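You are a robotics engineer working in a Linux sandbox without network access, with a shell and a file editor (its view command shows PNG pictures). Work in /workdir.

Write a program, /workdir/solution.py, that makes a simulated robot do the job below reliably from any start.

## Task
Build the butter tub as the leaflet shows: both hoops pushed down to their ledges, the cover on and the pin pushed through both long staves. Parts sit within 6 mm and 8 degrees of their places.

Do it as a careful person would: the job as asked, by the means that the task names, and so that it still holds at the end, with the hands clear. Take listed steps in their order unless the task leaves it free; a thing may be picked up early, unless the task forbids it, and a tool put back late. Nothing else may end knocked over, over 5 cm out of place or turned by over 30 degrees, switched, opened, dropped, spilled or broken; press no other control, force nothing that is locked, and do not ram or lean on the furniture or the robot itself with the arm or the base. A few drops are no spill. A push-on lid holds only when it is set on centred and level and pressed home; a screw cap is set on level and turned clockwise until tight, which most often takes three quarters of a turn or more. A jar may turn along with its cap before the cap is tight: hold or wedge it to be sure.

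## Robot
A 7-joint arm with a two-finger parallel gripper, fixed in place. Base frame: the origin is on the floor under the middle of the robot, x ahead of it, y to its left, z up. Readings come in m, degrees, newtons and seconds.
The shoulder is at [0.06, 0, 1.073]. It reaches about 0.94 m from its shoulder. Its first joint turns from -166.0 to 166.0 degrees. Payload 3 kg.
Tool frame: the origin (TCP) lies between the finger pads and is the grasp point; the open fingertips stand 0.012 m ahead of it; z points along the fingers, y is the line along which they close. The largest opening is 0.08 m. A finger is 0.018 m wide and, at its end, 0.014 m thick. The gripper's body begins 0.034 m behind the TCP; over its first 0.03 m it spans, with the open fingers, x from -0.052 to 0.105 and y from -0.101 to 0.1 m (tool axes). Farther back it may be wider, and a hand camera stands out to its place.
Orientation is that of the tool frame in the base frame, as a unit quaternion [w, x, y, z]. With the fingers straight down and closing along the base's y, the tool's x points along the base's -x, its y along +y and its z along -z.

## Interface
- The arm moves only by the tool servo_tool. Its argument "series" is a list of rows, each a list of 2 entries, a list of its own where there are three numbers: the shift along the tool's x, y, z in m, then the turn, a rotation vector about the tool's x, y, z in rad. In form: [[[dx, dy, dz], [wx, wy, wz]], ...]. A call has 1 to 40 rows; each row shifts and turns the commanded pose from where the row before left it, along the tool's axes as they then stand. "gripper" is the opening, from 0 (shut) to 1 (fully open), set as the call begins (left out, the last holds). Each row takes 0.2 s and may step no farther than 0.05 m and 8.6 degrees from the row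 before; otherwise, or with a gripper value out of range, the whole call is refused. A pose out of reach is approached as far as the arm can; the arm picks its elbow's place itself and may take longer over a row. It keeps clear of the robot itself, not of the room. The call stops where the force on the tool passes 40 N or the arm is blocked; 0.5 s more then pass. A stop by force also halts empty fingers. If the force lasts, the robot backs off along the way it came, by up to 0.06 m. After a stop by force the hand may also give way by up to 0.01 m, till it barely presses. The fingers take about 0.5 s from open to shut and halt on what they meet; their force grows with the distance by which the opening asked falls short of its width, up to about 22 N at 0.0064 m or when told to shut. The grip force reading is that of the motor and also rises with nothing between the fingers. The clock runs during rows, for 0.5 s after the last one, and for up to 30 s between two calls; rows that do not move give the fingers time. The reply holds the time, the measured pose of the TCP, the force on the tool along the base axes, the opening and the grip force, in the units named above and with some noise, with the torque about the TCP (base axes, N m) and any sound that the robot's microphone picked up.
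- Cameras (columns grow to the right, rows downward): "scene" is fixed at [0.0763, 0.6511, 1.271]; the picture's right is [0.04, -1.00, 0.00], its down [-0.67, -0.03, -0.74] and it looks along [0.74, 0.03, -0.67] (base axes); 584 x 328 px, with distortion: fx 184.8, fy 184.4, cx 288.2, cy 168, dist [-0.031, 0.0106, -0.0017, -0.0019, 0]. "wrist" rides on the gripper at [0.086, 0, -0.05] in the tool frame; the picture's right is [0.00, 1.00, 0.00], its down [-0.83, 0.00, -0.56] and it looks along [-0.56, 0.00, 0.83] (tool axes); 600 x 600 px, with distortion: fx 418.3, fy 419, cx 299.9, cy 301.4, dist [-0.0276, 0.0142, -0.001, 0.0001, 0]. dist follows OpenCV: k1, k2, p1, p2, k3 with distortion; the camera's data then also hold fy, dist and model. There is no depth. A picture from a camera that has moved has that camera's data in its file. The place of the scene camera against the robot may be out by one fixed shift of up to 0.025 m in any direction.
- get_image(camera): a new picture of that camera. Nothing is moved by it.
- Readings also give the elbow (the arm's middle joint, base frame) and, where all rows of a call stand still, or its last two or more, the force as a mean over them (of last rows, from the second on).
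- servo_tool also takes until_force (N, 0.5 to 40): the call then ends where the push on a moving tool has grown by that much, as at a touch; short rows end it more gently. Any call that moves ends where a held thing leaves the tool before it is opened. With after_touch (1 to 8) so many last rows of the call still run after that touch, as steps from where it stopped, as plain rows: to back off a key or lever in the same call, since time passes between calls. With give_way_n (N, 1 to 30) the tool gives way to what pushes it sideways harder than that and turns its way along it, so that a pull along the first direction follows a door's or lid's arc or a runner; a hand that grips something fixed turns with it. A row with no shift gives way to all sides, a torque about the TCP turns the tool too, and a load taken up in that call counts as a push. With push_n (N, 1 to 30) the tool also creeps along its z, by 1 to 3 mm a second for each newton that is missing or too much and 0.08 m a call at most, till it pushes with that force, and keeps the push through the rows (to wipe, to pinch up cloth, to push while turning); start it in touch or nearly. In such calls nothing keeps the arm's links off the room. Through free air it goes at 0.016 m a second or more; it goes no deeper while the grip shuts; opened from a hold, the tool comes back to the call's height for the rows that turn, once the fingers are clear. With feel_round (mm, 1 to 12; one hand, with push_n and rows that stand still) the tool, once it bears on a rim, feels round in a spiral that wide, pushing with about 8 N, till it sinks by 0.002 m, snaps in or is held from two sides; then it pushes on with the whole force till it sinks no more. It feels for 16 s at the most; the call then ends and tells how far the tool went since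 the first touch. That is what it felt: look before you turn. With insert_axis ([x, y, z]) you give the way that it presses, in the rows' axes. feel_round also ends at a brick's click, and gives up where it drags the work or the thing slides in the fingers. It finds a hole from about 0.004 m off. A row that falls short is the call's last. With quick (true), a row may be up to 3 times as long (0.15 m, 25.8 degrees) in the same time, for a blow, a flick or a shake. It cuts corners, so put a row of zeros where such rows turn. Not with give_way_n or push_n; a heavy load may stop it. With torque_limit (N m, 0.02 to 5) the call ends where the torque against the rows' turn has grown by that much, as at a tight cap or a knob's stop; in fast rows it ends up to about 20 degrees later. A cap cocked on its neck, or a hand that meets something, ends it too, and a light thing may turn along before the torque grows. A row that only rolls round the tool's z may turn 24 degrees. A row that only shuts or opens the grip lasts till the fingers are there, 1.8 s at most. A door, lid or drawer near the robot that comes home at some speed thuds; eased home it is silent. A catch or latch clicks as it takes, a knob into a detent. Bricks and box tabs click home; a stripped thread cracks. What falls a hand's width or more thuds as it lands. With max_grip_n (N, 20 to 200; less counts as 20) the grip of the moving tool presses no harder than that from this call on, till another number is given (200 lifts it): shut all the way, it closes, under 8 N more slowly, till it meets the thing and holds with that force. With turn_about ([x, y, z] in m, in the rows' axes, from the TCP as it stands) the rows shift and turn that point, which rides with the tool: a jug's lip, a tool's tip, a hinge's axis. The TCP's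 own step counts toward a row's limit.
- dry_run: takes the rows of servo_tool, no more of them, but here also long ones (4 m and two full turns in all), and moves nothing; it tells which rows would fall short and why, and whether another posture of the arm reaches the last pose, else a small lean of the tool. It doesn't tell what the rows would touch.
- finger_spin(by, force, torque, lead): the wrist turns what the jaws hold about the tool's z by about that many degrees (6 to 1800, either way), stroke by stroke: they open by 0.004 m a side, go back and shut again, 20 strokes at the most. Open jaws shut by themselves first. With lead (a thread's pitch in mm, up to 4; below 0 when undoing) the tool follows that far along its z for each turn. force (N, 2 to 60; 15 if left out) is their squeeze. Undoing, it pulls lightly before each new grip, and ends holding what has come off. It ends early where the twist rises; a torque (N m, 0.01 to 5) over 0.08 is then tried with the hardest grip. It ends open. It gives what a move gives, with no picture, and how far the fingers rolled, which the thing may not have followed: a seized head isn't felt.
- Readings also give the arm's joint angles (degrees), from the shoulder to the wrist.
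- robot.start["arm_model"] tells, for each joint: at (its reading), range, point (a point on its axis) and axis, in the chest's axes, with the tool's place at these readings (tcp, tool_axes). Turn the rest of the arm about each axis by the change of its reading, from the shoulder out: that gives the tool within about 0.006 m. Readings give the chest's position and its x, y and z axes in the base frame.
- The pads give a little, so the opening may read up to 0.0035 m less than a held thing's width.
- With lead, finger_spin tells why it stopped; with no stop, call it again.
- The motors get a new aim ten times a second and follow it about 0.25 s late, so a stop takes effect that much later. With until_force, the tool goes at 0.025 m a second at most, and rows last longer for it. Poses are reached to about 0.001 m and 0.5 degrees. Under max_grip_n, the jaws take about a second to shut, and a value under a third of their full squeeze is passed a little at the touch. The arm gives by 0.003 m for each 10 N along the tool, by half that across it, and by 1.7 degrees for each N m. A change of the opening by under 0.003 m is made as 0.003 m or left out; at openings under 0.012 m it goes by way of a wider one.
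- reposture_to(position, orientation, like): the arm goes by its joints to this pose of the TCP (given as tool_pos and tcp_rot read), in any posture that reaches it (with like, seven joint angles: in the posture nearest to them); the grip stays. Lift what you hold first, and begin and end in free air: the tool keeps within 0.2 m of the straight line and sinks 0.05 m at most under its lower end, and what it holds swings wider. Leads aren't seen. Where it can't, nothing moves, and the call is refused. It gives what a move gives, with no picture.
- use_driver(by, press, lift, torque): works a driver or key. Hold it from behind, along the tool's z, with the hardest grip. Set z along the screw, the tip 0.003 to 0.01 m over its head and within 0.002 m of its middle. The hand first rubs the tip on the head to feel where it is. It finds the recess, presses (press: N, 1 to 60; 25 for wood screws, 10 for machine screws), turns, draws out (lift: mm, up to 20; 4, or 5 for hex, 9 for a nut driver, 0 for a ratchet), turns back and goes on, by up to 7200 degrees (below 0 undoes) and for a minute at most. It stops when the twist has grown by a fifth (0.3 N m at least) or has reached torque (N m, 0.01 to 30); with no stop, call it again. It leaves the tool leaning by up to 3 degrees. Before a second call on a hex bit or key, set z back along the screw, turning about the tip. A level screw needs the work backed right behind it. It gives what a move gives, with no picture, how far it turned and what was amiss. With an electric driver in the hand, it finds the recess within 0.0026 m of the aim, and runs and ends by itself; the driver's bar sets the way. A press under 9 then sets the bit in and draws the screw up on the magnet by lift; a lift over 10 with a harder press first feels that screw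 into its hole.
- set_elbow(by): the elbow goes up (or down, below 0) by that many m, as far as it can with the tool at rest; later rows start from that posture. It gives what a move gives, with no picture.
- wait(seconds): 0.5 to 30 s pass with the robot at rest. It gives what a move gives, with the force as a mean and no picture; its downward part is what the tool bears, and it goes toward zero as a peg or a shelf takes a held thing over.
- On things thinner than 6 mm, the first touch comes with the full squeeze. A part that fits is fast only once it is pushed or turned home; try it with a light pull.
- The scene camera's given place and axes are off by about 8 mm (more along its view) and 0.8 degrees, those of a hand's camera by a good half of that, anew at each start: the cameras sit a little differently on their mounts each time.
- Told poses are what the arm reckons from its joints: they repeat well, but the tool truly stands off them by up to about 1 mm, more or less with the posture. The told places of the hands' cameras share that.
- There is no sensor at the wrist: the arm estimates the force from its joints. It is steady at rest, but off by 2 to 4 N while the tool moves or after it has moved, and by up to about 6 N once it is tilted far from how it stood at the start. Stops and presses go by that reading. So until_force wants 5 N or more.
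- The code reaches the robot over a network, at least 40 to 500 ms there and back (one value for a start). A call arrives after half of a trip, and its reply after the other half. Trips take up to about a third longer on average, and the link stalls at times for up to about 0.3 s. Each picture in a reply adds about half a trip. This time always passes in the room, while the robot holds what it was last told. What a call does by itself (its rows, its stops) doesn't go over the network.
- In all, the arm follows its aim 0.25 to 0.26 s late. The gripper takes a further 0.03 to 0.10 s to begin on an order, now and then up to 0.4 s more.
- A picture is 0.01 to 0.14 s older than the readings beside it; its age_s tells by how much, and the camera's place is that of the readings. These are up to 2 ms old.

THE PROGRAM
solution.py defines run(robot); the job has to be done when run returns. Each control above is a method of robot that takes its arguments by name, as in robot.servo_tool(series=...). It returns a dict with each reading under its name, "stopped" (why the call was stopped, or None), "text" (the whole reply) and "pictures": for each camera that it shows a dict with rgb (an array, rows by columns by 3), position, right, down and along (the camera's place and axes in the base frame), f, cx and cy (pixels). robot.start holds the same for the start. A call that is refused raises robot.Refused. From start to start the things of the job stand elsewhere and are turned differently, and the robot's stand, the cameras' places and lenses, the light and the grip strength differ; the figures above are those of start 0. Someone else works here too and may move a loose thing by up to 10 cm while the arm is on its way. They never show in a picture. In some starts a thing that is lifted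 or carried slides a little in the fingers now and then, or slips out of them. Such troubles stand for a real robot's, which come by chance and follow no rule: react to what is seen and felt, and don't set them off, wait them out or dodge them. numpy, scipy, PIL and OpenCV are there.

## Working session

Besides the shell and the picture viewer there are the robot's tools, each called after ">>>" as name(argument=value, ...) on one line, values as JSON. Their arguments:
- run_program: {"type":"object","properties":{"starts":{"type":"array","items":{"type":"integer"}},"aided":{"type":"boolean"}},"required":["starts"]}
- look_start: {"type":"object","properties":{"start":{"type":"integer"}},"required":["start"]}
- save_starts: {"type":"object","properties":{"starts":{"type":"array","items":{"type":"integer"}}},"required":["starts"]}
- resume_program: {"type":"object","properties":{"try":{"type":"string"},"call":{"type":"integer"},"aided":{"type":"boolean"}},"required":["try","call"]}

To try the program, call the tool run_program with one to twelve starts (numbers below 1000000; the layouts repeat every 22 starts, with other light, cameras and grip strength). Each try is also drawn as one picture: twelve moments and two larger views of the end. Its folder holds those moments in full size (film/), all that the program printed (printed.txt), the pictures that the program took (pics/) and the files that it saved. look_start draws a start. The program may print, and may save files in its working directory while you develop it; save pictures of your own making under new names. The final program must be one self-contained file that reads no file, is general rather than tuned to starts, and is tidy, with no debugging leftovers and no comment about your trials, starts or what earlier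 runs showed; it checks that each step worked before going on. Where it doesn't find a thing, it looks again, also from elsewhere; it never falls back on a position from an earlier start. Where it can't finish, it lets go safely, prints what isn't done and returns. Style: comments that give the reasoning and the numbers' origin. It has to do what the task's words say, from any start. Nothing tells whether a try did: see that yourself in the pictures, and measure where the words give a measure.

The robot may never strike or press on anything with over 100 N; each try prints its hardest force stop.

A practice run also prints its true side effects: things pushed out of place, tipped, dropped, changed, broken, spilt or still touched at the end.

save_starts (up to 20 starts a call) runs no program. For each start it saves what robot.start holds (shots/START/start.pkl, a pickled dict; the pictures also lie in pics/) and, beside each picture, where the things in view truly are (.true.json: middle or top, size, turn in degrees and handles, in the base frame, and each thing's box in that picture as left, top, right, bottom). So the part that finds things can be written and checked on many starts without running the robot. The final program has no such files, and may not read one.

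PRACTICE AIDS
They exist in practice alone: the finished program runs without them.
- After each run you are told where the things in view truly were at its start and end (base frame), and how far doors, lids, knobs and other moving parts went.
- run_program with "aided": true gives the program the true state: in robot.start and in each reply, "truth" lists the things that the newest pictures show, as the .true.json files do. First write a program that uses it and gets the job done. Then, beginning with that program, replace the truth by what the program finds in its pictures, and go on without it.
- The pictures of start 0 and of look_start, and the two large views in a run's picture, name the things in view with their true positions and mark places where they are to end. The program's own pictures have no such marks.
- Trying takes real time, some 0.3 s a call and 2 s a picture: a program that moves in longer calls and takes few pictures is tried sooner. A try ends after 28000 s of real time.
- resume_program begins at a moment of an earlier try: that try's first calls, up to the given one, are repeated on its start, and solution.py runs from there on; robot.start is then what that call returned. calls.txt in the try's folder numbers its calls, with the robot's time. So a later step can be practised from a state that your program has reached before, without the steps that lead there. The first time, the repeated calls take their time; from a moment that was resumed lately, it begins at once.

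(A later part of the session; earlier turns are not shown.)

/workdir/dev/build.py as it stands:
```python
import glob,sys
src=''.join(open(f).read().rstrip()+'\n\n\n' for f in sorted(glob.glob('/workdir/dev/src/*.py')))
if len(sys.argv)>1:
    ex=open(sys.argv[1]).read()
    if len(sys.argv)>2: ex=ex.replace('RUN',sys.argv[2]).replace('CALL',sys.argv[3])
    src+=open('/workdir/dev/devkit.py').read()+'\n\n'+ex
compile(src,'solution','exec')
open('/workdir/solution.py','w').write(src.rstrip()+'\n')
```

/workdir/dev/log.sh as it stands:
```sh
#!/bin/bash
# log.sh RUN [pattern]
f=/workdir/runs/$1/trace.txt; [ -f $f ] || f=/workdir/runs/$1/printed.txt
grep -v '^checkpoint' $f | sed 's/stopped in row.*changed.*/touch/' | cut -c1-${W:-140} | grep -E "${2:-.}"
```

>>> run_program(starts=[311,312,323,331,346,325], aided=true)

```text
start 311: the program ran to its end; ended at 1779 s after 1277 calls; force stops 0; side effects: none; picture: runs/064_start311/film.png
truly, at the start (base frame, m): long stave middle [0.12, 0.554, 0.728], turned -74.0 degrees; short stave middle [0.595, 0.145, 0.736], turned 82.0 degrees; short stave middle [0.556, 0.49, 0.736], turned -47.0 degrees; short stave middle [0.513, 0.538, 0.792], turned -118.0 degrees; short stave middle [0.318, 0.474, 0.755], turned 45.0 degrees; long stave middle [0.235, 0.499, 0.756], turned 88.0 degrees; short stave middle [0.357, 0.427, 0.754], turned -139.0 degrees; short stave middle [0.508, 0.397, 0.792], turned -92.0 degrees; short stave middle [0.421, 0.642, 0.736], turned -131.0 degrees; short stave middle [0.28, 0.642, 0.73], turned -35.0 degrees; light hoop middle [0.735, 0.219, 0.738], turned -45.0 degrees; dark hoop middle [0.736, -0.01, 0.738], turned 34.0 degrees; tub cover middle [0.931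, 0.09, 0.746], turned 139.0 degrees; locking pin middle [0.471, 0.222, 0.747], turned -45.0 degrees
truly, at the end (base frame, m): long stave middle [0.637, 0.283, 0.825], turned -44.0 degrees; short stave middle [0.533, 0.336, 0.797], turned 171.0 degrees; short stave middle [0.539, 0.298, 0.797], turned -153.0 degrees; short stave middle [0.583, 0.387, 0.797], turned 100.0 degrees; long stave middle [0.55, 0.37, 0.825], turned 135.0 degrees; short stave middle [0.565, 0.271, 0.797], turned -117.0 degrees; light hoop middle [0.594, 0.325, 0.797], turned 139.0 degrees; dark hoop middle [0.592, 0.326, 0.84], turned 82.0 degrees; tub cover middle [0.594, 0.328, 0.869], turned 136.0 degrees; locking pin middle [0.594, 0.323, 0.892], turned -45.0 degrees; tub bottom middle [0.594, 0.326, 0.744], turned -45.0 degrees; stave board middle [0.559, 0.29, 0.736], turned -45.0 degrees
[161 t226 c52] Trouble: the short stave was not where it had been seen
[401 t571 c75] Trouble: the short stave seems to have moved
[477 t680 c82] STOP servo_tool [ 1.9 -0.7  1.9] stopped in row 4: the held thing left the tool; the 
[502 t706 c84] Trouble: the short stave slipped out of the fingers
[597 t834 c94] Trouble: the short stave was not where it had been seen
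[666 t935 c101] Trouble: seen closely, the short stave cannot be taken as planned
[1068 t1516 c129] STOP servo_tool [ 0.8 -0.3  1.4] stopped in row 3: the held thing left the tool; t
[1094 t1542 c131] Trouble: the cover slipped out of the fingers
[1187 t1668 c138] ENTER FAILED
[1193 t1672 c138] Trouble: the tub is not where it was
The tub is built.

start 312: the program ran to its end; ended at 1660 s after 1140 calls; force stops 0; side effects: none; picture: runs/064_start312/film.png
truly, at the start (base frame, m): long stave middle [0.432, 0.504, 0.751], turned 45.0 degrees; short stave middle [0.093, 0.629, 0.731], turned 71.0 degrees; short stave middle [0.439, 0.597, 0.735], turned 45.0 degrees; short stave middle [0.378, 0.387, 0.736], turned 26.0 degrees; short stave middle [0.107, 0.545, 0.729], turned -63.0 degrees; long stave middle [0.117, 0.683, 0.727], turned -1.0 degrees; short stave middle [0.348, 0.677, 0.733], turned 45.0 degrees; short stave middle [0.29, 0.633, 0.75], turned -145.0 degrees; short stave middle [0.317, 0.488, 0.758], turned -135.0 degrees; short stave middle [0.24, 0.503, 0.792], turned -92.0 degrees; light hoop middle [0.695, 0.231, 0.738], turned 72.0 degrees; dark hoop middle [0.678, -0.046, 0.738], turned -128.0 degrees; tub cover middle [0.855, 0.096, 0.746], turned -68.0 degrees; locking pin middle [0.401, 0.222, 0.747], turned -45.0 degrees; stave board middle [0.488, 0.29, 0.736], turned -45.0 degrees; tub bottom middle [0.523, 0.325, 0.744], turned -45.0 degrees
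truly, at the end (base frame, m): long stave middle [0.566, 0.282, 0.825], turned -45.0 degrees; short stave middle [0.495, 0.271, 0.797], turned -117.0 degrees; short stave middle [0.468, 0.298, 0.797], turned -153.0 degrees; long stave middle [0.48, 0.369, 0.825], turned 135.0 degrees; short stave middle [0.463, 0.336, 0.797], turned 171.0 degrees; short stave middle [0.514, 0.386, 0.797], turned 99.0 degrees; light hoop middle [0.523, 0.326, 0.797], turned -95.0 degrees; dark hoop middle [0.523, 0.327, 0.84], turned -97.0 degrees; tub cover middle [0.523, 0.327, 0.869], turned 135.0 degrees; locking pin middle [0.524, 0.324, 0.892], turned -45.0 degrees; tub bottom middle [0.523, 0.326, 0.744], turned -45.0 degrees; stave board middle [0.488, 0.29, 0.736], turned -45.0 degrees; butter tub leaflet middle [0.848, 0.368, 0.853], turned -45.0 degrees
[368 t539 c72] ENTER FAILED
[819 t1202 c119] STOP servo_tool [-1.4  0.4 -0.9] stopped in row 3: the held thing left the tool; th
[846 t1230 c122] Trouble: the light hoop slipped out of the fingers
[932 t1376 c129] Trouble: the dark hoop seems to have moved
[960 t1412 c132] Trouble: the dark hoop was not where it had been seen
The tub is built.

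start 323: the program ran to its end; ended at 4523 s after 2969 calls; force stops 1, the hardest at 40 N; side effects: none; picture: runs/064_start323/film.png
truly, at the start (base frame, m): long stave middle [0.268, 0.763, 0.731], turned -85.0 degrees; short stave middle [0.559, 0.182, 0.736], turned 51.0 degrees; short stave middle [0.149, 0.638, 0.735], turned 8.0 degrees; short stave middle [0.605, 0.456, 0.736], turned 5.0 degrees; short stave middle [0.5, 0.55, 0.736], turned 122.0 degrees; long stave middle [0.352, 0.462, 0.735], turned 12.0 degrees; short stave middle [0.25, 0.734, 0.741], turned 78.0 degrees; short stave middle [0.229, 0.544, 0.756], turned -126.0 degrees; short stave middle [0.129, 0.584, 0.755], turned 137.0 degrees; short stave middle [0.183, 0.58, 0.756], turned -36.0 degrees; light hoop middle [0.665, 0.29, 0.738], turned -45.0 degrees; dark hoop middle [0.649, 0.055, 0.738], turned 152.0 degrees; tub cover middle [0.855, 0.103, 0.744], turned 162.0 degrees; locking pin middle [0.401, 0.292, 0.747], turned -45.0 degrees; tub bottom middle [0.523, 0.396, 0.744], turned -45.0 degrees; stave board middle [0.488, 0.361, 0.736], turned -45.0 degrees
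truly, at the end (base frame, m): long stave middle [0.566, 0.353, 0.825], turned -44.0 degrees; short stave middle [0.462, 0.405, 0.797], turned 172.0 degrees; long stave middle [0.479, 0.439, 0.825], turned 135.0 degrees; short stave middle [0.496, 0.341, 0.797], turned -116.0 degrees; short stave middle [0.469, 0.368, 0.797], turned -153.0 degrees; short stave middle [0.513, 0.456, 0.798], turned 100.0 degrees; light hoop middle [0.524, 0.396, 0.797], turned 91.0 degrees; dark hoop middle [0.524, 0.396, 0.84], turned 168.0 degrees; tub cover middle [0.523, 0.396, 0.869], turned -45.0 degrees; locking pin middle [0.525, 0.394, 0.892], turned -45.0 degrees; tub bottom middle [0.523, 0.396, 0.744], turned -45.0 degrees; stave board middle [0.488, 0.361, 0.736], turned -45.0 degrees; butter tub leaflet middle [0.858, 0.453, 0.853], turned -40.0 degrees
[324 t465 c88] Trouble: the fingers did not get hold of the long stave
[775 t1110 c135] STOP reposture_to [-1.1 -1.4 -0.1] the held thing left the tool; the commanded pose
[805 t1147 c138] Trouble: the short stave slipped out of the fingers
[805 t1147 c140] MOVE short stave (37,85,19) up [0.37 0.93 0.  ] -> NUDGE (-5,102,19) cinf
[842 t1203 c146] MOVE short stave (33,93,19) up [0.4  0.92 0.  ] -> NUDGE (14,101,19) cinf
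[902 t1304 c166] STOP servo_tool [-0.6 -0.5 -2.4] stopped in row 3: the held thing left the tool; th
[930 t1336 c168] Trouble: the light hoop slipped out of the fingers
[1359 t1968 c310] Trouble: no short stave can be taken
[1592 t2345 c399] Trouble: the short stave has slid to the ends of the fingers
[1612 t2372 c402] MOVE short stave (32,94,19) up [0.46 0.89 0.  ] -> NUDGE (73,112,19) cinf
[2031 t3037 c577] Trouble: no short stave can be taken
[2044 t3083 c610] Trouble: the short stave has slid to the ends of the fingers
[2049 t3094 c611] ENTER FAILED
The tub is built.

start 331: the program ran to its end; ended at 1689 s after 1201 calls; force stops 0; side effects: none; picture: runs/064_start331/film.png
truly, at the start (base frame, m): long stave middle [0.029, 0.752, 0.725], turned -12.0 degrees; short stave middle [0.191, 0.496, 0.736], turned -82.0 degrees; short stave middle [-0.018, 0.654, 0.753], turned 100.0 degrees; short stave middle [0.234, 0.662, 0.736], turned -149.0 degrees; short stave middle [0.089, 0.553, 0.775], turned -16.0 degrees; long stave middle [0.183, 0.736, 0.735], turned -94.0 degrees; short stave middle [0.056, 0.596, 0.784], turned 10.0 degrees; short stave middle [0.012, 0.56, 0.794], turned -45.0 degrees; short stave middle [-0.099, 0.668, 0.732], turned 135.0 degrees; short stave middle [0.271, 0.613, 0.792], turned -123.0 degrees; light hoop middle [0.516, 0.314, 0.738], turned -51.0 degrees; dark hoop middle [0.484, 0.103, 0.738], turned -45.0 degrees; tub cover middle [0.612, 0.202, 0.746], turned -45.0 degrees; locking pin middle [0.276, 0.266, 0.737], turned 83.0 degrees
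truly, at the end (base frame, m): long stave middle [0.303, 0.475, 0.825], turned 135.0 degrees; short stave middle [0.318, 0.376, 0.797], turned -117.0 degrees; short stave middle [0.374, 0.486, 0.797], turned 63.0 degrees; short stave middle [0.285, 0.441, 0.797], turned 171.0 degrees; short stave middle [0.291, 0.403, 0.797], turned -153.0 degrees; long stave middle [0.389, 0.388, 0.825], turned -45.0 degrees; short stave middle [0.336, 0.492, 0.797], turned 99.0 degrees; light hoop middle [0.346, 0.432, 0.797], turned -34.0 degrees; dark hoop middle [0.345, 0.432, 0.84], turned -150.0 degrees; tub cover middle [0.346, 0.432, 0.869], turned 135.0 degrees; locking pin middle [0.348, 0.428, 0.892], turned -45.0 degrees; tub bottom middle [0.346, 0.431, 0.744], turned -45.0 degrees; stave board middle [0.311, 0.395, 0.736], turned -45.0 degrees; butter tub leaflet middle [0.661, 0.533, 0.853], turned -35.0 degrees
BOARD moved [ 0.3 -1.1  0. ] [-0.  -0.   0.2]
[433 t586 c95] Trouble: the short stave was not where it had been seen
[526 t710 c106] Trouble: the short stave was not where it had been seen
The tub is built.

start 346: the program ran to its end; ended at 2046 s after 1115 calls; force stops 1, the hardest at 40 N; side effects: none; picture: runs/064_start346/film.png
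truly, at the start (base frame, m): long stave middle [0.205, 0.741, 0.735], turned 92.0 degrees; short stave middle [0.162, 0.563, 0.751], turned -150.0 degrees; short stave middle [0.295, 0.506, 0.757], turned -135.0 degrees; short stave middle [0.405, 0.286, 0.736], turned 91.0 degrees; short stave middle [0.346, 0.446, 0.792], turned 102.0 degrees; long stave middle [0.014, 0.623, 0.733], turned -51.0 degrees; short stave middle [0.3, 0.764, 0.741], turned -12.0 degrees; short stave middle [0.031, 0.585, 0.735], turned -63.0 degrees; short stave middle [0.018, 0.667, 0.734], turned 122.0 degrees; short stave middle [0.315, 0.679, 0.736], turned -139.0 degrees; light hoop middle [0.594, 0.29, 0.738], turned -45.0 degrees; dark hoop middle [0.561, 0.088, 0.738], turned 125.0 degrees; tub cover middle [0.759, 0.154, 0.746], turned 156.0 degrees; locking pin middle [0.33, 0.292, 0.747], turned -45.0 degrees; stave board middle [0.417, 0.361, 0.736], turned -45.0 degrees; tub bottom middle [0.452, 0.396, 0.744], turned -45.0 degrees
truly, at the end (base frame, m): long stave middle [0.409, 0.44, 0.825], turned 135.0 degrees; short stave middle [0.443, 0.458, 0.797], turned 99.0 degrees; short stave middle [0.481, 0.452, 0.797], turned 63.0 degrees; short stave middle [0.398, 0.369, 0.797], turned -153.0 degrees; long stave middle [0.495, 0.354, 0.825], turned -45.0 degrees; short stave middle [0.392, 0.407, 0.797], turned 171.0 degrees; short stave middle [0.425, 0.342, 0.797], turned -117.0 degrees; light hoop middle [0.452, 0.398, 0.797], turned -29.0 degrees; dark hoop middle [0.452, 0.398, 0.84], turned 126.0 degrees; tub cover middle [0.452, 0.398, 0.869], turned -45.0 degrees; locking pin middle [0.453, 0.395, 0.892], turned -45.0 degrees; tub bottom middle [0.453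, 0.397, 0.744], turned -45.0 degrees; stave board middle [0.418, 0.362, 0.736], turned -45.0 degrees; butter tub leaflet middle [0.755, 0.498, 0.853], turned -33.0 degrees
[585 t1075 c97] Trouble: seen closely, the short stave cannot be taken as planned
[805 t1489 c122] STOP servo_tool [-0.6  0.4  2.2] stopped in row 12: the force on the tool passed it
The tub is built.

start 325: the program ran to its end; ended at 1605 s after 1101 calls; force stops 0; side effects: none; picture: runs/064_start325/film.png
truly, at the start (base frame, m): long stave middle [0.166, 0.539, 0.774], turned 116.0 degrees; short stave middle [0.295, 0.378, 0.759], turned -128.0 degrees; short stave middle [0.171, 0.69, 0.73], turned -30.0 degrees; short stave middle [0.229, 0.489, 0.755], turned 45.0 degrees; short stave middle [0.329, 0.72, 0.727], turned 134.0 degrees; long stave middle [0.231, 0.742, 0.735], turned 135.0 degrees; short stave middle [0.383, 0.397, 0.736], turned 94.0 degrees; short stave middle [0.059, 0.587, 0.728], turned -35.0 degrees; short stave middle [0.131, 0.533, 0.759], turned 44.0 degrees; short stave middle [0.327, 0.624, 0.737], turned 149.0 degrees; light hoop middle [0.676, 0.273, 0.738], turned 44.0 degrees; dark hoop middle [0.564, 0.09, 0.738], turned -36.0 degrees; tub cover middle [0.788, 0.048, 0.746], turned 175.0 degrees; locking pin middle [0.428, 0.227, 0.738], turned 127.0 degrees; tub bottom middle [0.488, 0.361, 0.744], turned -45.0 degrees; stave board middle [0.453, 0.325, 0.736], turned -45.0 degrees
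truly, at the end (base frame, m): long stave middle [0.531, 0.318, 0.825], turned -45.0 degrees; short stave middle [0.427, 0.371, 0.797], turned 171.0 degrees; short stave middle [0.46, 0.306, 0.798], turned -117.0 degrees; long stave middle [0.445, 0.404, 0.825], turned 135.0 degrees; short stave middle [0.478, 0.422, 0.797], turned 98.0 degrees; short stave middle [0.433, 0.333, 0.798], turned -153.0 degrees; light hoop middle [0.488, 0.362, 0.797], turned 60.0 degrees; dark hoop middle [0.489, 0.362, 0.84], turned -5.0 degrees; tub cover middle [0.489, 0.361, 0.869], turned -45.0 degrees; locking pin middle [0.491, 0.359, 0.892], turned -45.0 degrees; tub bottom middle [0.488, 0.361, 0.744], turned -45.0 degrees; stave board middle [0.452, 0.325, 0.736], turned -45.0 degrees
[693 t1008 c109] MOVE short stave (-367,148,-3) up [1.   0.01 0.  ] -> NUDGE (-353,134,-3) cinf
The tub is built.
```

```bash
cp /workdir/dev/final_055.py /workdir/solution.py
```

```text
(no output)
```

```bash
cd /workdir/dev; W=210 ./log.sh 064_start346 | grep -B16 -A8 "force on the tool passed"; echo ------; W=210 ./log.sh 064_start323 | grep -B12 -A6 "force on the tool passed"; echo; sed -n 795,812p ../runs/064_start346/calls.txt | tr '\n' ';'
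```

```text
   tub True s0.73 [-0.2  0.2  0. ] [0. 0. 0.]
   feel short 3.8 F [-0.9 -0.6  2.2] touch
   tub True s0.59 [ 0.1  0.  -0. ] [-0.  -0.  -0.1]
   tub True s0.66 [-0. -0. -0.] [ 0. -0. -0.]
  TUB doubt [] 0:0.84(-1.2,-1.5) 1:0.74(-1.4,-0.5) 2:0.47(-1.1,1.3) 3:0.60(-1.3,0.2) 4:0.66(-1.3,-0.2) 5:0.71(-1.3,0.2) 6:0.67(-1.2,0.3) 7:0.78(-1.0,0.4) 9:0.70(-1.0,-2.0)
[766 t1413 c118] MOVE short stave (-431,-164,5) up [-0.95 -0.22 -0.22] -> None (165,-150,6) c4.2
   update short stave True s0.85 2 [-1.6  7.2  0.4] [3.4 0.5 0.7]
  take w40 at [-5.  0. 82.] way [0.98 0.   0.21] down -0.98 shallow
   glance [ 0.1 -0.3 -0.1]
   held s0.75   [784 t1443 c119] in hand gap 38.8 True [1.8 0.2 0.2] [ 0.  -0.2  2.7]
   held s0.70   [788 t1450 c120] in hand gap 38.8 True [0.1 0.  0.4] [ 0.   0.  -0.2]
   feel short 4.5 F [-2.6 -2.5  3. ] touch
[791 t1460 c121] MOVE short stave (164,-149,6) up [-1.    0.   -0.09] -> None (-210,5,63) c2.8
   update short stave True s0.79 2 [ 0.4 -0.8 -0.2] [ 0.2 -1.1  3.8]
  take w40 at [-4.  1. 80.] way [ 0.94 -0.07 -0.34] down -0.91 shallow
   glance [ 0.1 -0.  -0.2]
  [805 t1489 c122] STOP servo_tool [-0.6  0.4  2.2] stopped in row 12: the force on the tool passed its limit at 40 N (the readings are from after the stop); the commanded pose is now the measured one
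   feel short 1.8 F [-0.6  0.4  2.2] stopped in row 12: the force on the tool passed it
   held s0.85   [810 t1495 c122] in hand gap 38.8 True [0.5 0.4 0.1] [ 0.2 -0.3 -0.3]
   held s0.72   [815 t1507 c123] in hand gap 38.8 True [-0.6 -0.6 -0. ] [-0.   0.1 -0.2]
   feel short 1.6 F [ 1.2 -2.6  3.5] None
[818 t1516 c124] MOVE short stave (-210,4,62) up [-0. -0.  1.] -> 8 (18,-59,68) c0.5
   update short stave True s0.71 2 [0.6 0.2 0.1] [ 0.1 -0.3  0.4]
  take w8 at [  4.   0. 111.] way [ 0.  0. -1.] down -1.00 
   glance [-0.1  0.1 -0.1]
   held s0.82   [835 t1542 c125] in hand gap 7.6 True [ 0.6  0.2 -0.5] [ 0.3 -0.1  1.1]
------
   update pin True s0.81 6 [-2.7  3.1 -0.4] [ 0.5  0.5 -3. ]
[244 t335 c71] SEARCH 7 missing {} strays 0 UNSEEN [] UNTRUE []
[244 t335 c71] Trouble: the long stave was not where it had been seen
[244 t335 c75] MOVE long stave (-440,80,1) up [-0.98 -0.19  0.04] -> slide 22 (-495,80,-5) cinf
   update long stave True s0.87 2 [ 0.6 -0.1 -0.7] [-0.2 -0.2  0.6]
   glance [ 0.3  0.1 -0.3]
   feel short 6.8 F [ 0.  -1.5  1.4] touch
   update long stave True s0.88 2 [-0.1 -4.   2. ] [-5.4  0.2  4.5]
[269 t378 c78] MOVE long stave (-499,83,-5) up [-1.    0.08 -0.05] -> None (290,-0,5) c4.7
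   update long stave True s0.88 2 [-0. -0. -0.] [-0.  0. -0.]
  take w38 at [ -7.   0. 102.] way [0.91 0.   0.42] down -0.92 shallow
   glance [ 0.1 -0.4  0.4]
  [276 t393 c78] STOP servo_tool [-0.9 -0.6  0.9] stopped in row 11: the force on the tool passed its limit at 40 N (the readings are from after the stop); the commanded pose is now the measured one
   feel short 11.3 F [-0.9 -0.6  0.9] stopped in row 11: the force on the tool passed it
[277 t396 c78] Trouble: the fingers did not get hold of the long stave
[277 t396 c81] MOVE long stave (-498,83,-4) up [-1.    0.08 -0.05] -> None (290,-50,5) c5.1
   update long stave True s0.83 2 [0.5 0.2 0.3] [-0.1  0.1  0.5]
  take w38 at [ -8.   0. 102.] way [0.91 0.   0.42] down -0.92 shallow
   glance [-0.  -0.2  0.2]
   feel short 10.4 F [-0.7 -0.8 -0.1] touch

795 1471.0 s servo_tool;796 1472.2 s servo_tool;797 1472.6 s get_image;798 1474.6 s servo_tool;799 1477.9 s reposture_to;800 1481.2 s reposture_to;801 1482.7 s servo_tool;802 1483.8 s servo_tool;803 1484.2 s get_image;804 1485.6 s servo_tool;805 1489.0 s servo_tool;806 1490.9 s servo_tool;807 1492.6 s servo_tool;808 1494.1 s servo_tool;809 1495.2 s servo_tool;810 1495.7 s get_image;811 1498.4 s servo_tool;812 1504.0 s reposture_to;
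```

```bash
cd /workdir/dev; W=150 ./log.sh 064_start323 "MOVE|Trouble|STOP|ENTER" | sed -n 20,140p
```

```text
[442 t612 c107] MOVE short stave (-4,126,1) up [-0.92  0.4  -0.07] -> None (-210,5,63) c3.8
[467 t659 c111] MOVE long stave (-169,-70,5) up [-1.   -0.07 -0.05] -> None (290,-50,5) c4.8
[493 t698 c113] MOVE long stave (290,-50,6) up [-1.   -0.   -0.04] -> 5 (-64,0,95) c1.4
[530 t747 c116] MOVE long stave (-499,84,-4) up [-1.    0.08 -0.05] -> None (290,-50,5) c4.8
[557 t790 c119] MOVE long stave (290,-50,5) up [-1.    0.   -0.05] -> None (-155,-135,90) c3.0
[582 t826 c121] MOVE long stave (-155,-135,90) up [0. 0. 1.] -> 0 (63,-0,95) c0.2
[618 t881 c124] MOVE short stave (-320,5,63) up [0. 0. 1.] -> 1 (52,38,68) c1.5
[652 t929 c126] MOVE short stave (-265,5,63) up [-0.  0.  1.] -> 4 (-52,39,68) c1.5
[690 t987 c129] MOVE short stave (-210,6,62) up [-0.  0.  1.] -> 2 (20,60,68) c0.5
[726 t1040 c132] MOVE short stave (-313,-103,26) up [-0.94  0.06  0.34] -> None (-320,5,62) c2.3
[755 t1081 c134] MOVE short stave (-319,5,63) up [ 0.01 -0.    1.  ] -> 3 (-20,60,68) c0.4
  [775 t1110 c135] STOP reposture_to [-1.1 -1.4 -0.1] the held thing left the tool; the commanded pose is now the measured one
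[805 t1147 c138] Trouble: the short stave slipped out of the fingers
[805 t1147 c140] MOVE short stave (37,85,19) up [0.37 0.93 0.  ] -> NUDGE (-5,102,19) cinf
[842 t1203 c146] MOVE short stave (33,93,19) up [0.4  0.92 0.  ] -> NUDGE (14,101,19) cinf
[884 t1263 c165] MOVE light hoop (175,25,8) up [ 0. -0.  1.] -> None (240,25,8) c2.8
  [902 t1304 c166] STOP servo_tool [-0.6 -0.5 -2.4] stopped in row 3: the held thing left the tool; the commanded pose is now the measured one
[930 t1336 c168] Trouble: the light hoop slipped out of the fingers
[930 t1336 c183] MOVE light hoop (177,17,8) up [0. 0. 1.] -> None (240,25,8) c2.7
[953 t1387 c187] MOVE short stave (32,95,19) up [0.42 0.91 0.  ] -> slide -38 (110,79,7) cinf
[980 t1421 c191] MOVE short stave (32,95,18) up [0.43 0.9  0.  ] -> slide -55 (110,79,7) cinf
[998 t1445 c197] MOVE short stave (32,95,19) up [0.43 0.9  0.  ] -> slide -55 (105,64,7) cinf
[1016 t1469 c199] MOVE short stave (-369,-111,26) up [-1.   -0.07 -0.  ] -> None (-265,5,62) c2.9
[1046 t1512 c201] MOVE short stave (-265,5,63) up [0. 0. 1.] -> 3 (-20,60,68) c0.5
[1080 t1562 c204] MOVE short stave (176,-126,6) up [-0.99  0.08 -0.07] -> None (-155,-135,62) c3.3
[1105 t1602 c206] MOVE short stave (-155,-135,62) up [-0.  0.  1.] -> 6 (-51,-39,68) c2.4
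[1146 t1664 c209] MOVE short stave (-436,-93,5) up [-0.98 -0.08 -0.17] -> None (-375,5,62) c2.4
[1175 t1706 c211] MOVE short stave (-375,5,63) up [ 0. -0.  1.] -> 9 (51,-40,68) c1.5
[1213 t1760 c217] MOVE short stave (31,94,19) up [0.43 0.9  0.  ] -> slide -22 (85,84,7) cinf
[1239 t1794 c225] MOVE short stave (32,94,19) up [0.44 0.9  0.  ] -> slide -38 (85,84,7) cinf
[1359 t1968 c310] Trouble: no short stave can be taken
[1359 t1968 c314] MOVE short stave (32,95,19) up [0.45 0.9  0.  ] -> slide -22 (86,84,7) cinf
[1385 t2003 c318] MOVE short stave (31,94,19) up [0.45 0.89 0.  ] -> slide -38 (110,79,7) cinf
[1403 t2028 c332] MOVE short stave (49,-38,68) up [ 0. -0.  1.] -> None (-320,5,62) c2.9
[1454 t2109 c349] MOVE short stave (-50,-37,68) up [-0.  0.  1.] -> None (-265,5,62) c3.7
[1498 t2182 c366] MOVE short stave (-19,59,68) up [-0. -0.  1.] -> None (-375,5,62) c1.7
[1540 t2250 c382] MOVE short stave (20,59,68) up [-0. -0.  1.] -> None (-210,5,62) c1.8
[1581 t2316 c398] MOVE short stave (-50,36,68) up [-0.  0.  1.] -> None (-320,-135,62) c3.2
[1592 t2345 c399] Trouble: the short stave has slid to the ends of the fingers
[1612 t2372 c402] MOVE short stave (32,94,19) up [0.46 0.89 0.  ] -> NUDGE (73,112,19) cinf
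[1717 t2494 c432] MOVE short stave (-375,5,63) up [ 0. -0.  1.] -> 4 (-52,38,68) c1.4
[1755 t2572 c454] MOVE short stave (-210,5,63) up [0. 0. 1.] -> 2 (20,60,68) c0.5
[1810 t2659 c477] MOVE short stave (-155,-135,63) up [0. 0. 1.] -> 3 (-20,60,68) c0.4
[1844 t2730 c500] MOVE short stave (-265,5,63) up [-0.  0.  1.] -> 6 (-50,-41,68) c2.4
[1883 t2808 c522] MOVE short stave (-320,6,63) up [ 0. -0.  1.] -> 9 (52,-40,68) c1.5
[2031 t3037 c577] Trouble: no short stave can be taken
[2031 t3037 c609] MOVE short stave (50,-37,68) up [ 0. -0.  1.] -> None (-320,5,62) c3.1
[2044 t3083 c610] Trouble: the short stave has slid to the ends of the fingers
  [2049 t3094 c611] ENTER FAILED
[2067 t3116 c643] MOVE short stave (-48,-38,68) up [-0.  0.  1.] -> None (-320,5,62) c3.7
[2123 t3220 c678] MOVE short stave (-20,59,68) up [-0. -0.  1.] -> None (-265,5,62) c1.6
[2167 t3311 c713] MOVE short stave (19,59,68) up [-0. -0.  1.] -> None (-375,5,62) c1.7
[2210 t3393 c739] MOVE short stave (35,95,7) up [ 1.   -0.01  0.  ] -> slide -10 (47,91,7) cinf
[2304 t3517 c746] MOVE short stave (46,94,7) up [ 1.   -0.01  0.  ] -> None (-375,-135,62) c2.9
[2334 t3569 c749] MOVE short stave (-375,6,63) up [-0. -0.  1.] -> 2 (20,60,68) c0.5
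[2374 t3628 c751] MOVE short stave (-266,5,63) up [ 0. -0.  1.] -> 3 (-20,60,68) c0.4
[2411 t3686 c754] MOVE short stave (-319,6,63) up [ 0. -0.  1.] -> 6 (-51,-39,68) c2.4
[2450 t3746 c757] MOVE short stave (-154,-135,63) up [-0. -0.  1.] -> 9 (52,-38,68) c1.5
[2482 t3794 c759] MOVE short stave (-375,-135,62) up [-0.  0.  1.] -> 7 (-18,-60,68) c0.5
[2515 t3843 c762] MOVE short stave (-447,49,-1) up [-0.96 -0.28 -0.05] -> slide 0 (-447,49,-1) cinf
[2536 t3875 c764] MOVE short stave (-449,49,-1) up [-0.97 -0.26 -0.04] -> slide 0 (-484,35,-4) cinf
[2553 t3902 c766] MOVE short stave (-454,48,-4) up [-0.99  0.09 -0.07] -> slide 0 (-478,48,-4) cinf
[2570 t3929 c767] MOVE short stave (-477,50,-4) up [-0.99  0.09 -0.07] -> slide 0 (-477,12,-4) cinf
[2587 t3955 c769] MOVE short stave (-477,11,-4) up [-0.99  0.08 -0.07] -> slide 0 (-477,-13,-4) cinf
[2603 t3977 c770] MOVE short stave (-476,-12,-4) up [-0.99  0.08 -0.07] -> slide 0 (-485,-34,-4) cinf
[2619 t3999 c773] MOVE short stave (-483,-32,-4) up [-0.99  0.08 -0.07] -> None (165,-100,6) c4.2
[2640 t4036 c775] MOVE short stave (164,-99,6) up [-1.    0.   -0.09] -> None (-210,5,62) c2.8
[2669 t4082 c778] MOVE short stave (-210,5,63) up [ 0. -0.  1.] -> 8 (20,-60,68) c0.5
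[2711 t4145 c780] MOVE light hoop (241,26,9) up [-0.  0.  1.] -> light hoop (0,0,133) c0.3
[2785 t4263 c783] MOVE dark hoop (330,-152,9) up [-0. -0.  1.] -> dark hoop (0,-0,133) c0.2
[2859 t4376 c786] MOVE cover (442,27,14) up [ 0.15 -0.07  0.99] -> cover (0,-0,138) c0.3
[2914 t4449 c791] MOVE pin (141,-174,8) up [-1.   -0.01  0.04] -> pin (4,-1,163) c0.8
```

```bash
cd /workdir/dev; python build.py; cp ../solution.py final_065.py; diff final_055.py ../solution.py; awk 'length>120' ../solution.py | wc -l; python -m py_compile ../solution.py && echo OK
```

```text
2456a2457
>         # Then it goes 3 mm on to bring the head home: the staves give by that much and spring back.
2461c2462
<                       name=shape, slack=3 * MM, beyond=0, watched=True, hidden=0.06)]
---
>                       name=shape, slack=3 * MM, beyond=3 * MM, watched=True, hidden=0.06)]
2508c2509
<     if shape is PIN:
---
>     if shape is PIN:        # pushed home, its head meets the stave 62 mm from the tub's axis
2510c2511
<         there = norm(ends[:, 1:], axis=1).max() < 0.01 and abs(ends[1, 0] - 0.064) < 5 * MM and ends[0, 0] < -0.07
---
>         there = norm(ends[:, 1:], axis=1).max() < 0.01 and abs(ends[1, 0] - 0.062) < 6 * MM and ends[0, 0] < -0.07
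0
OK
```

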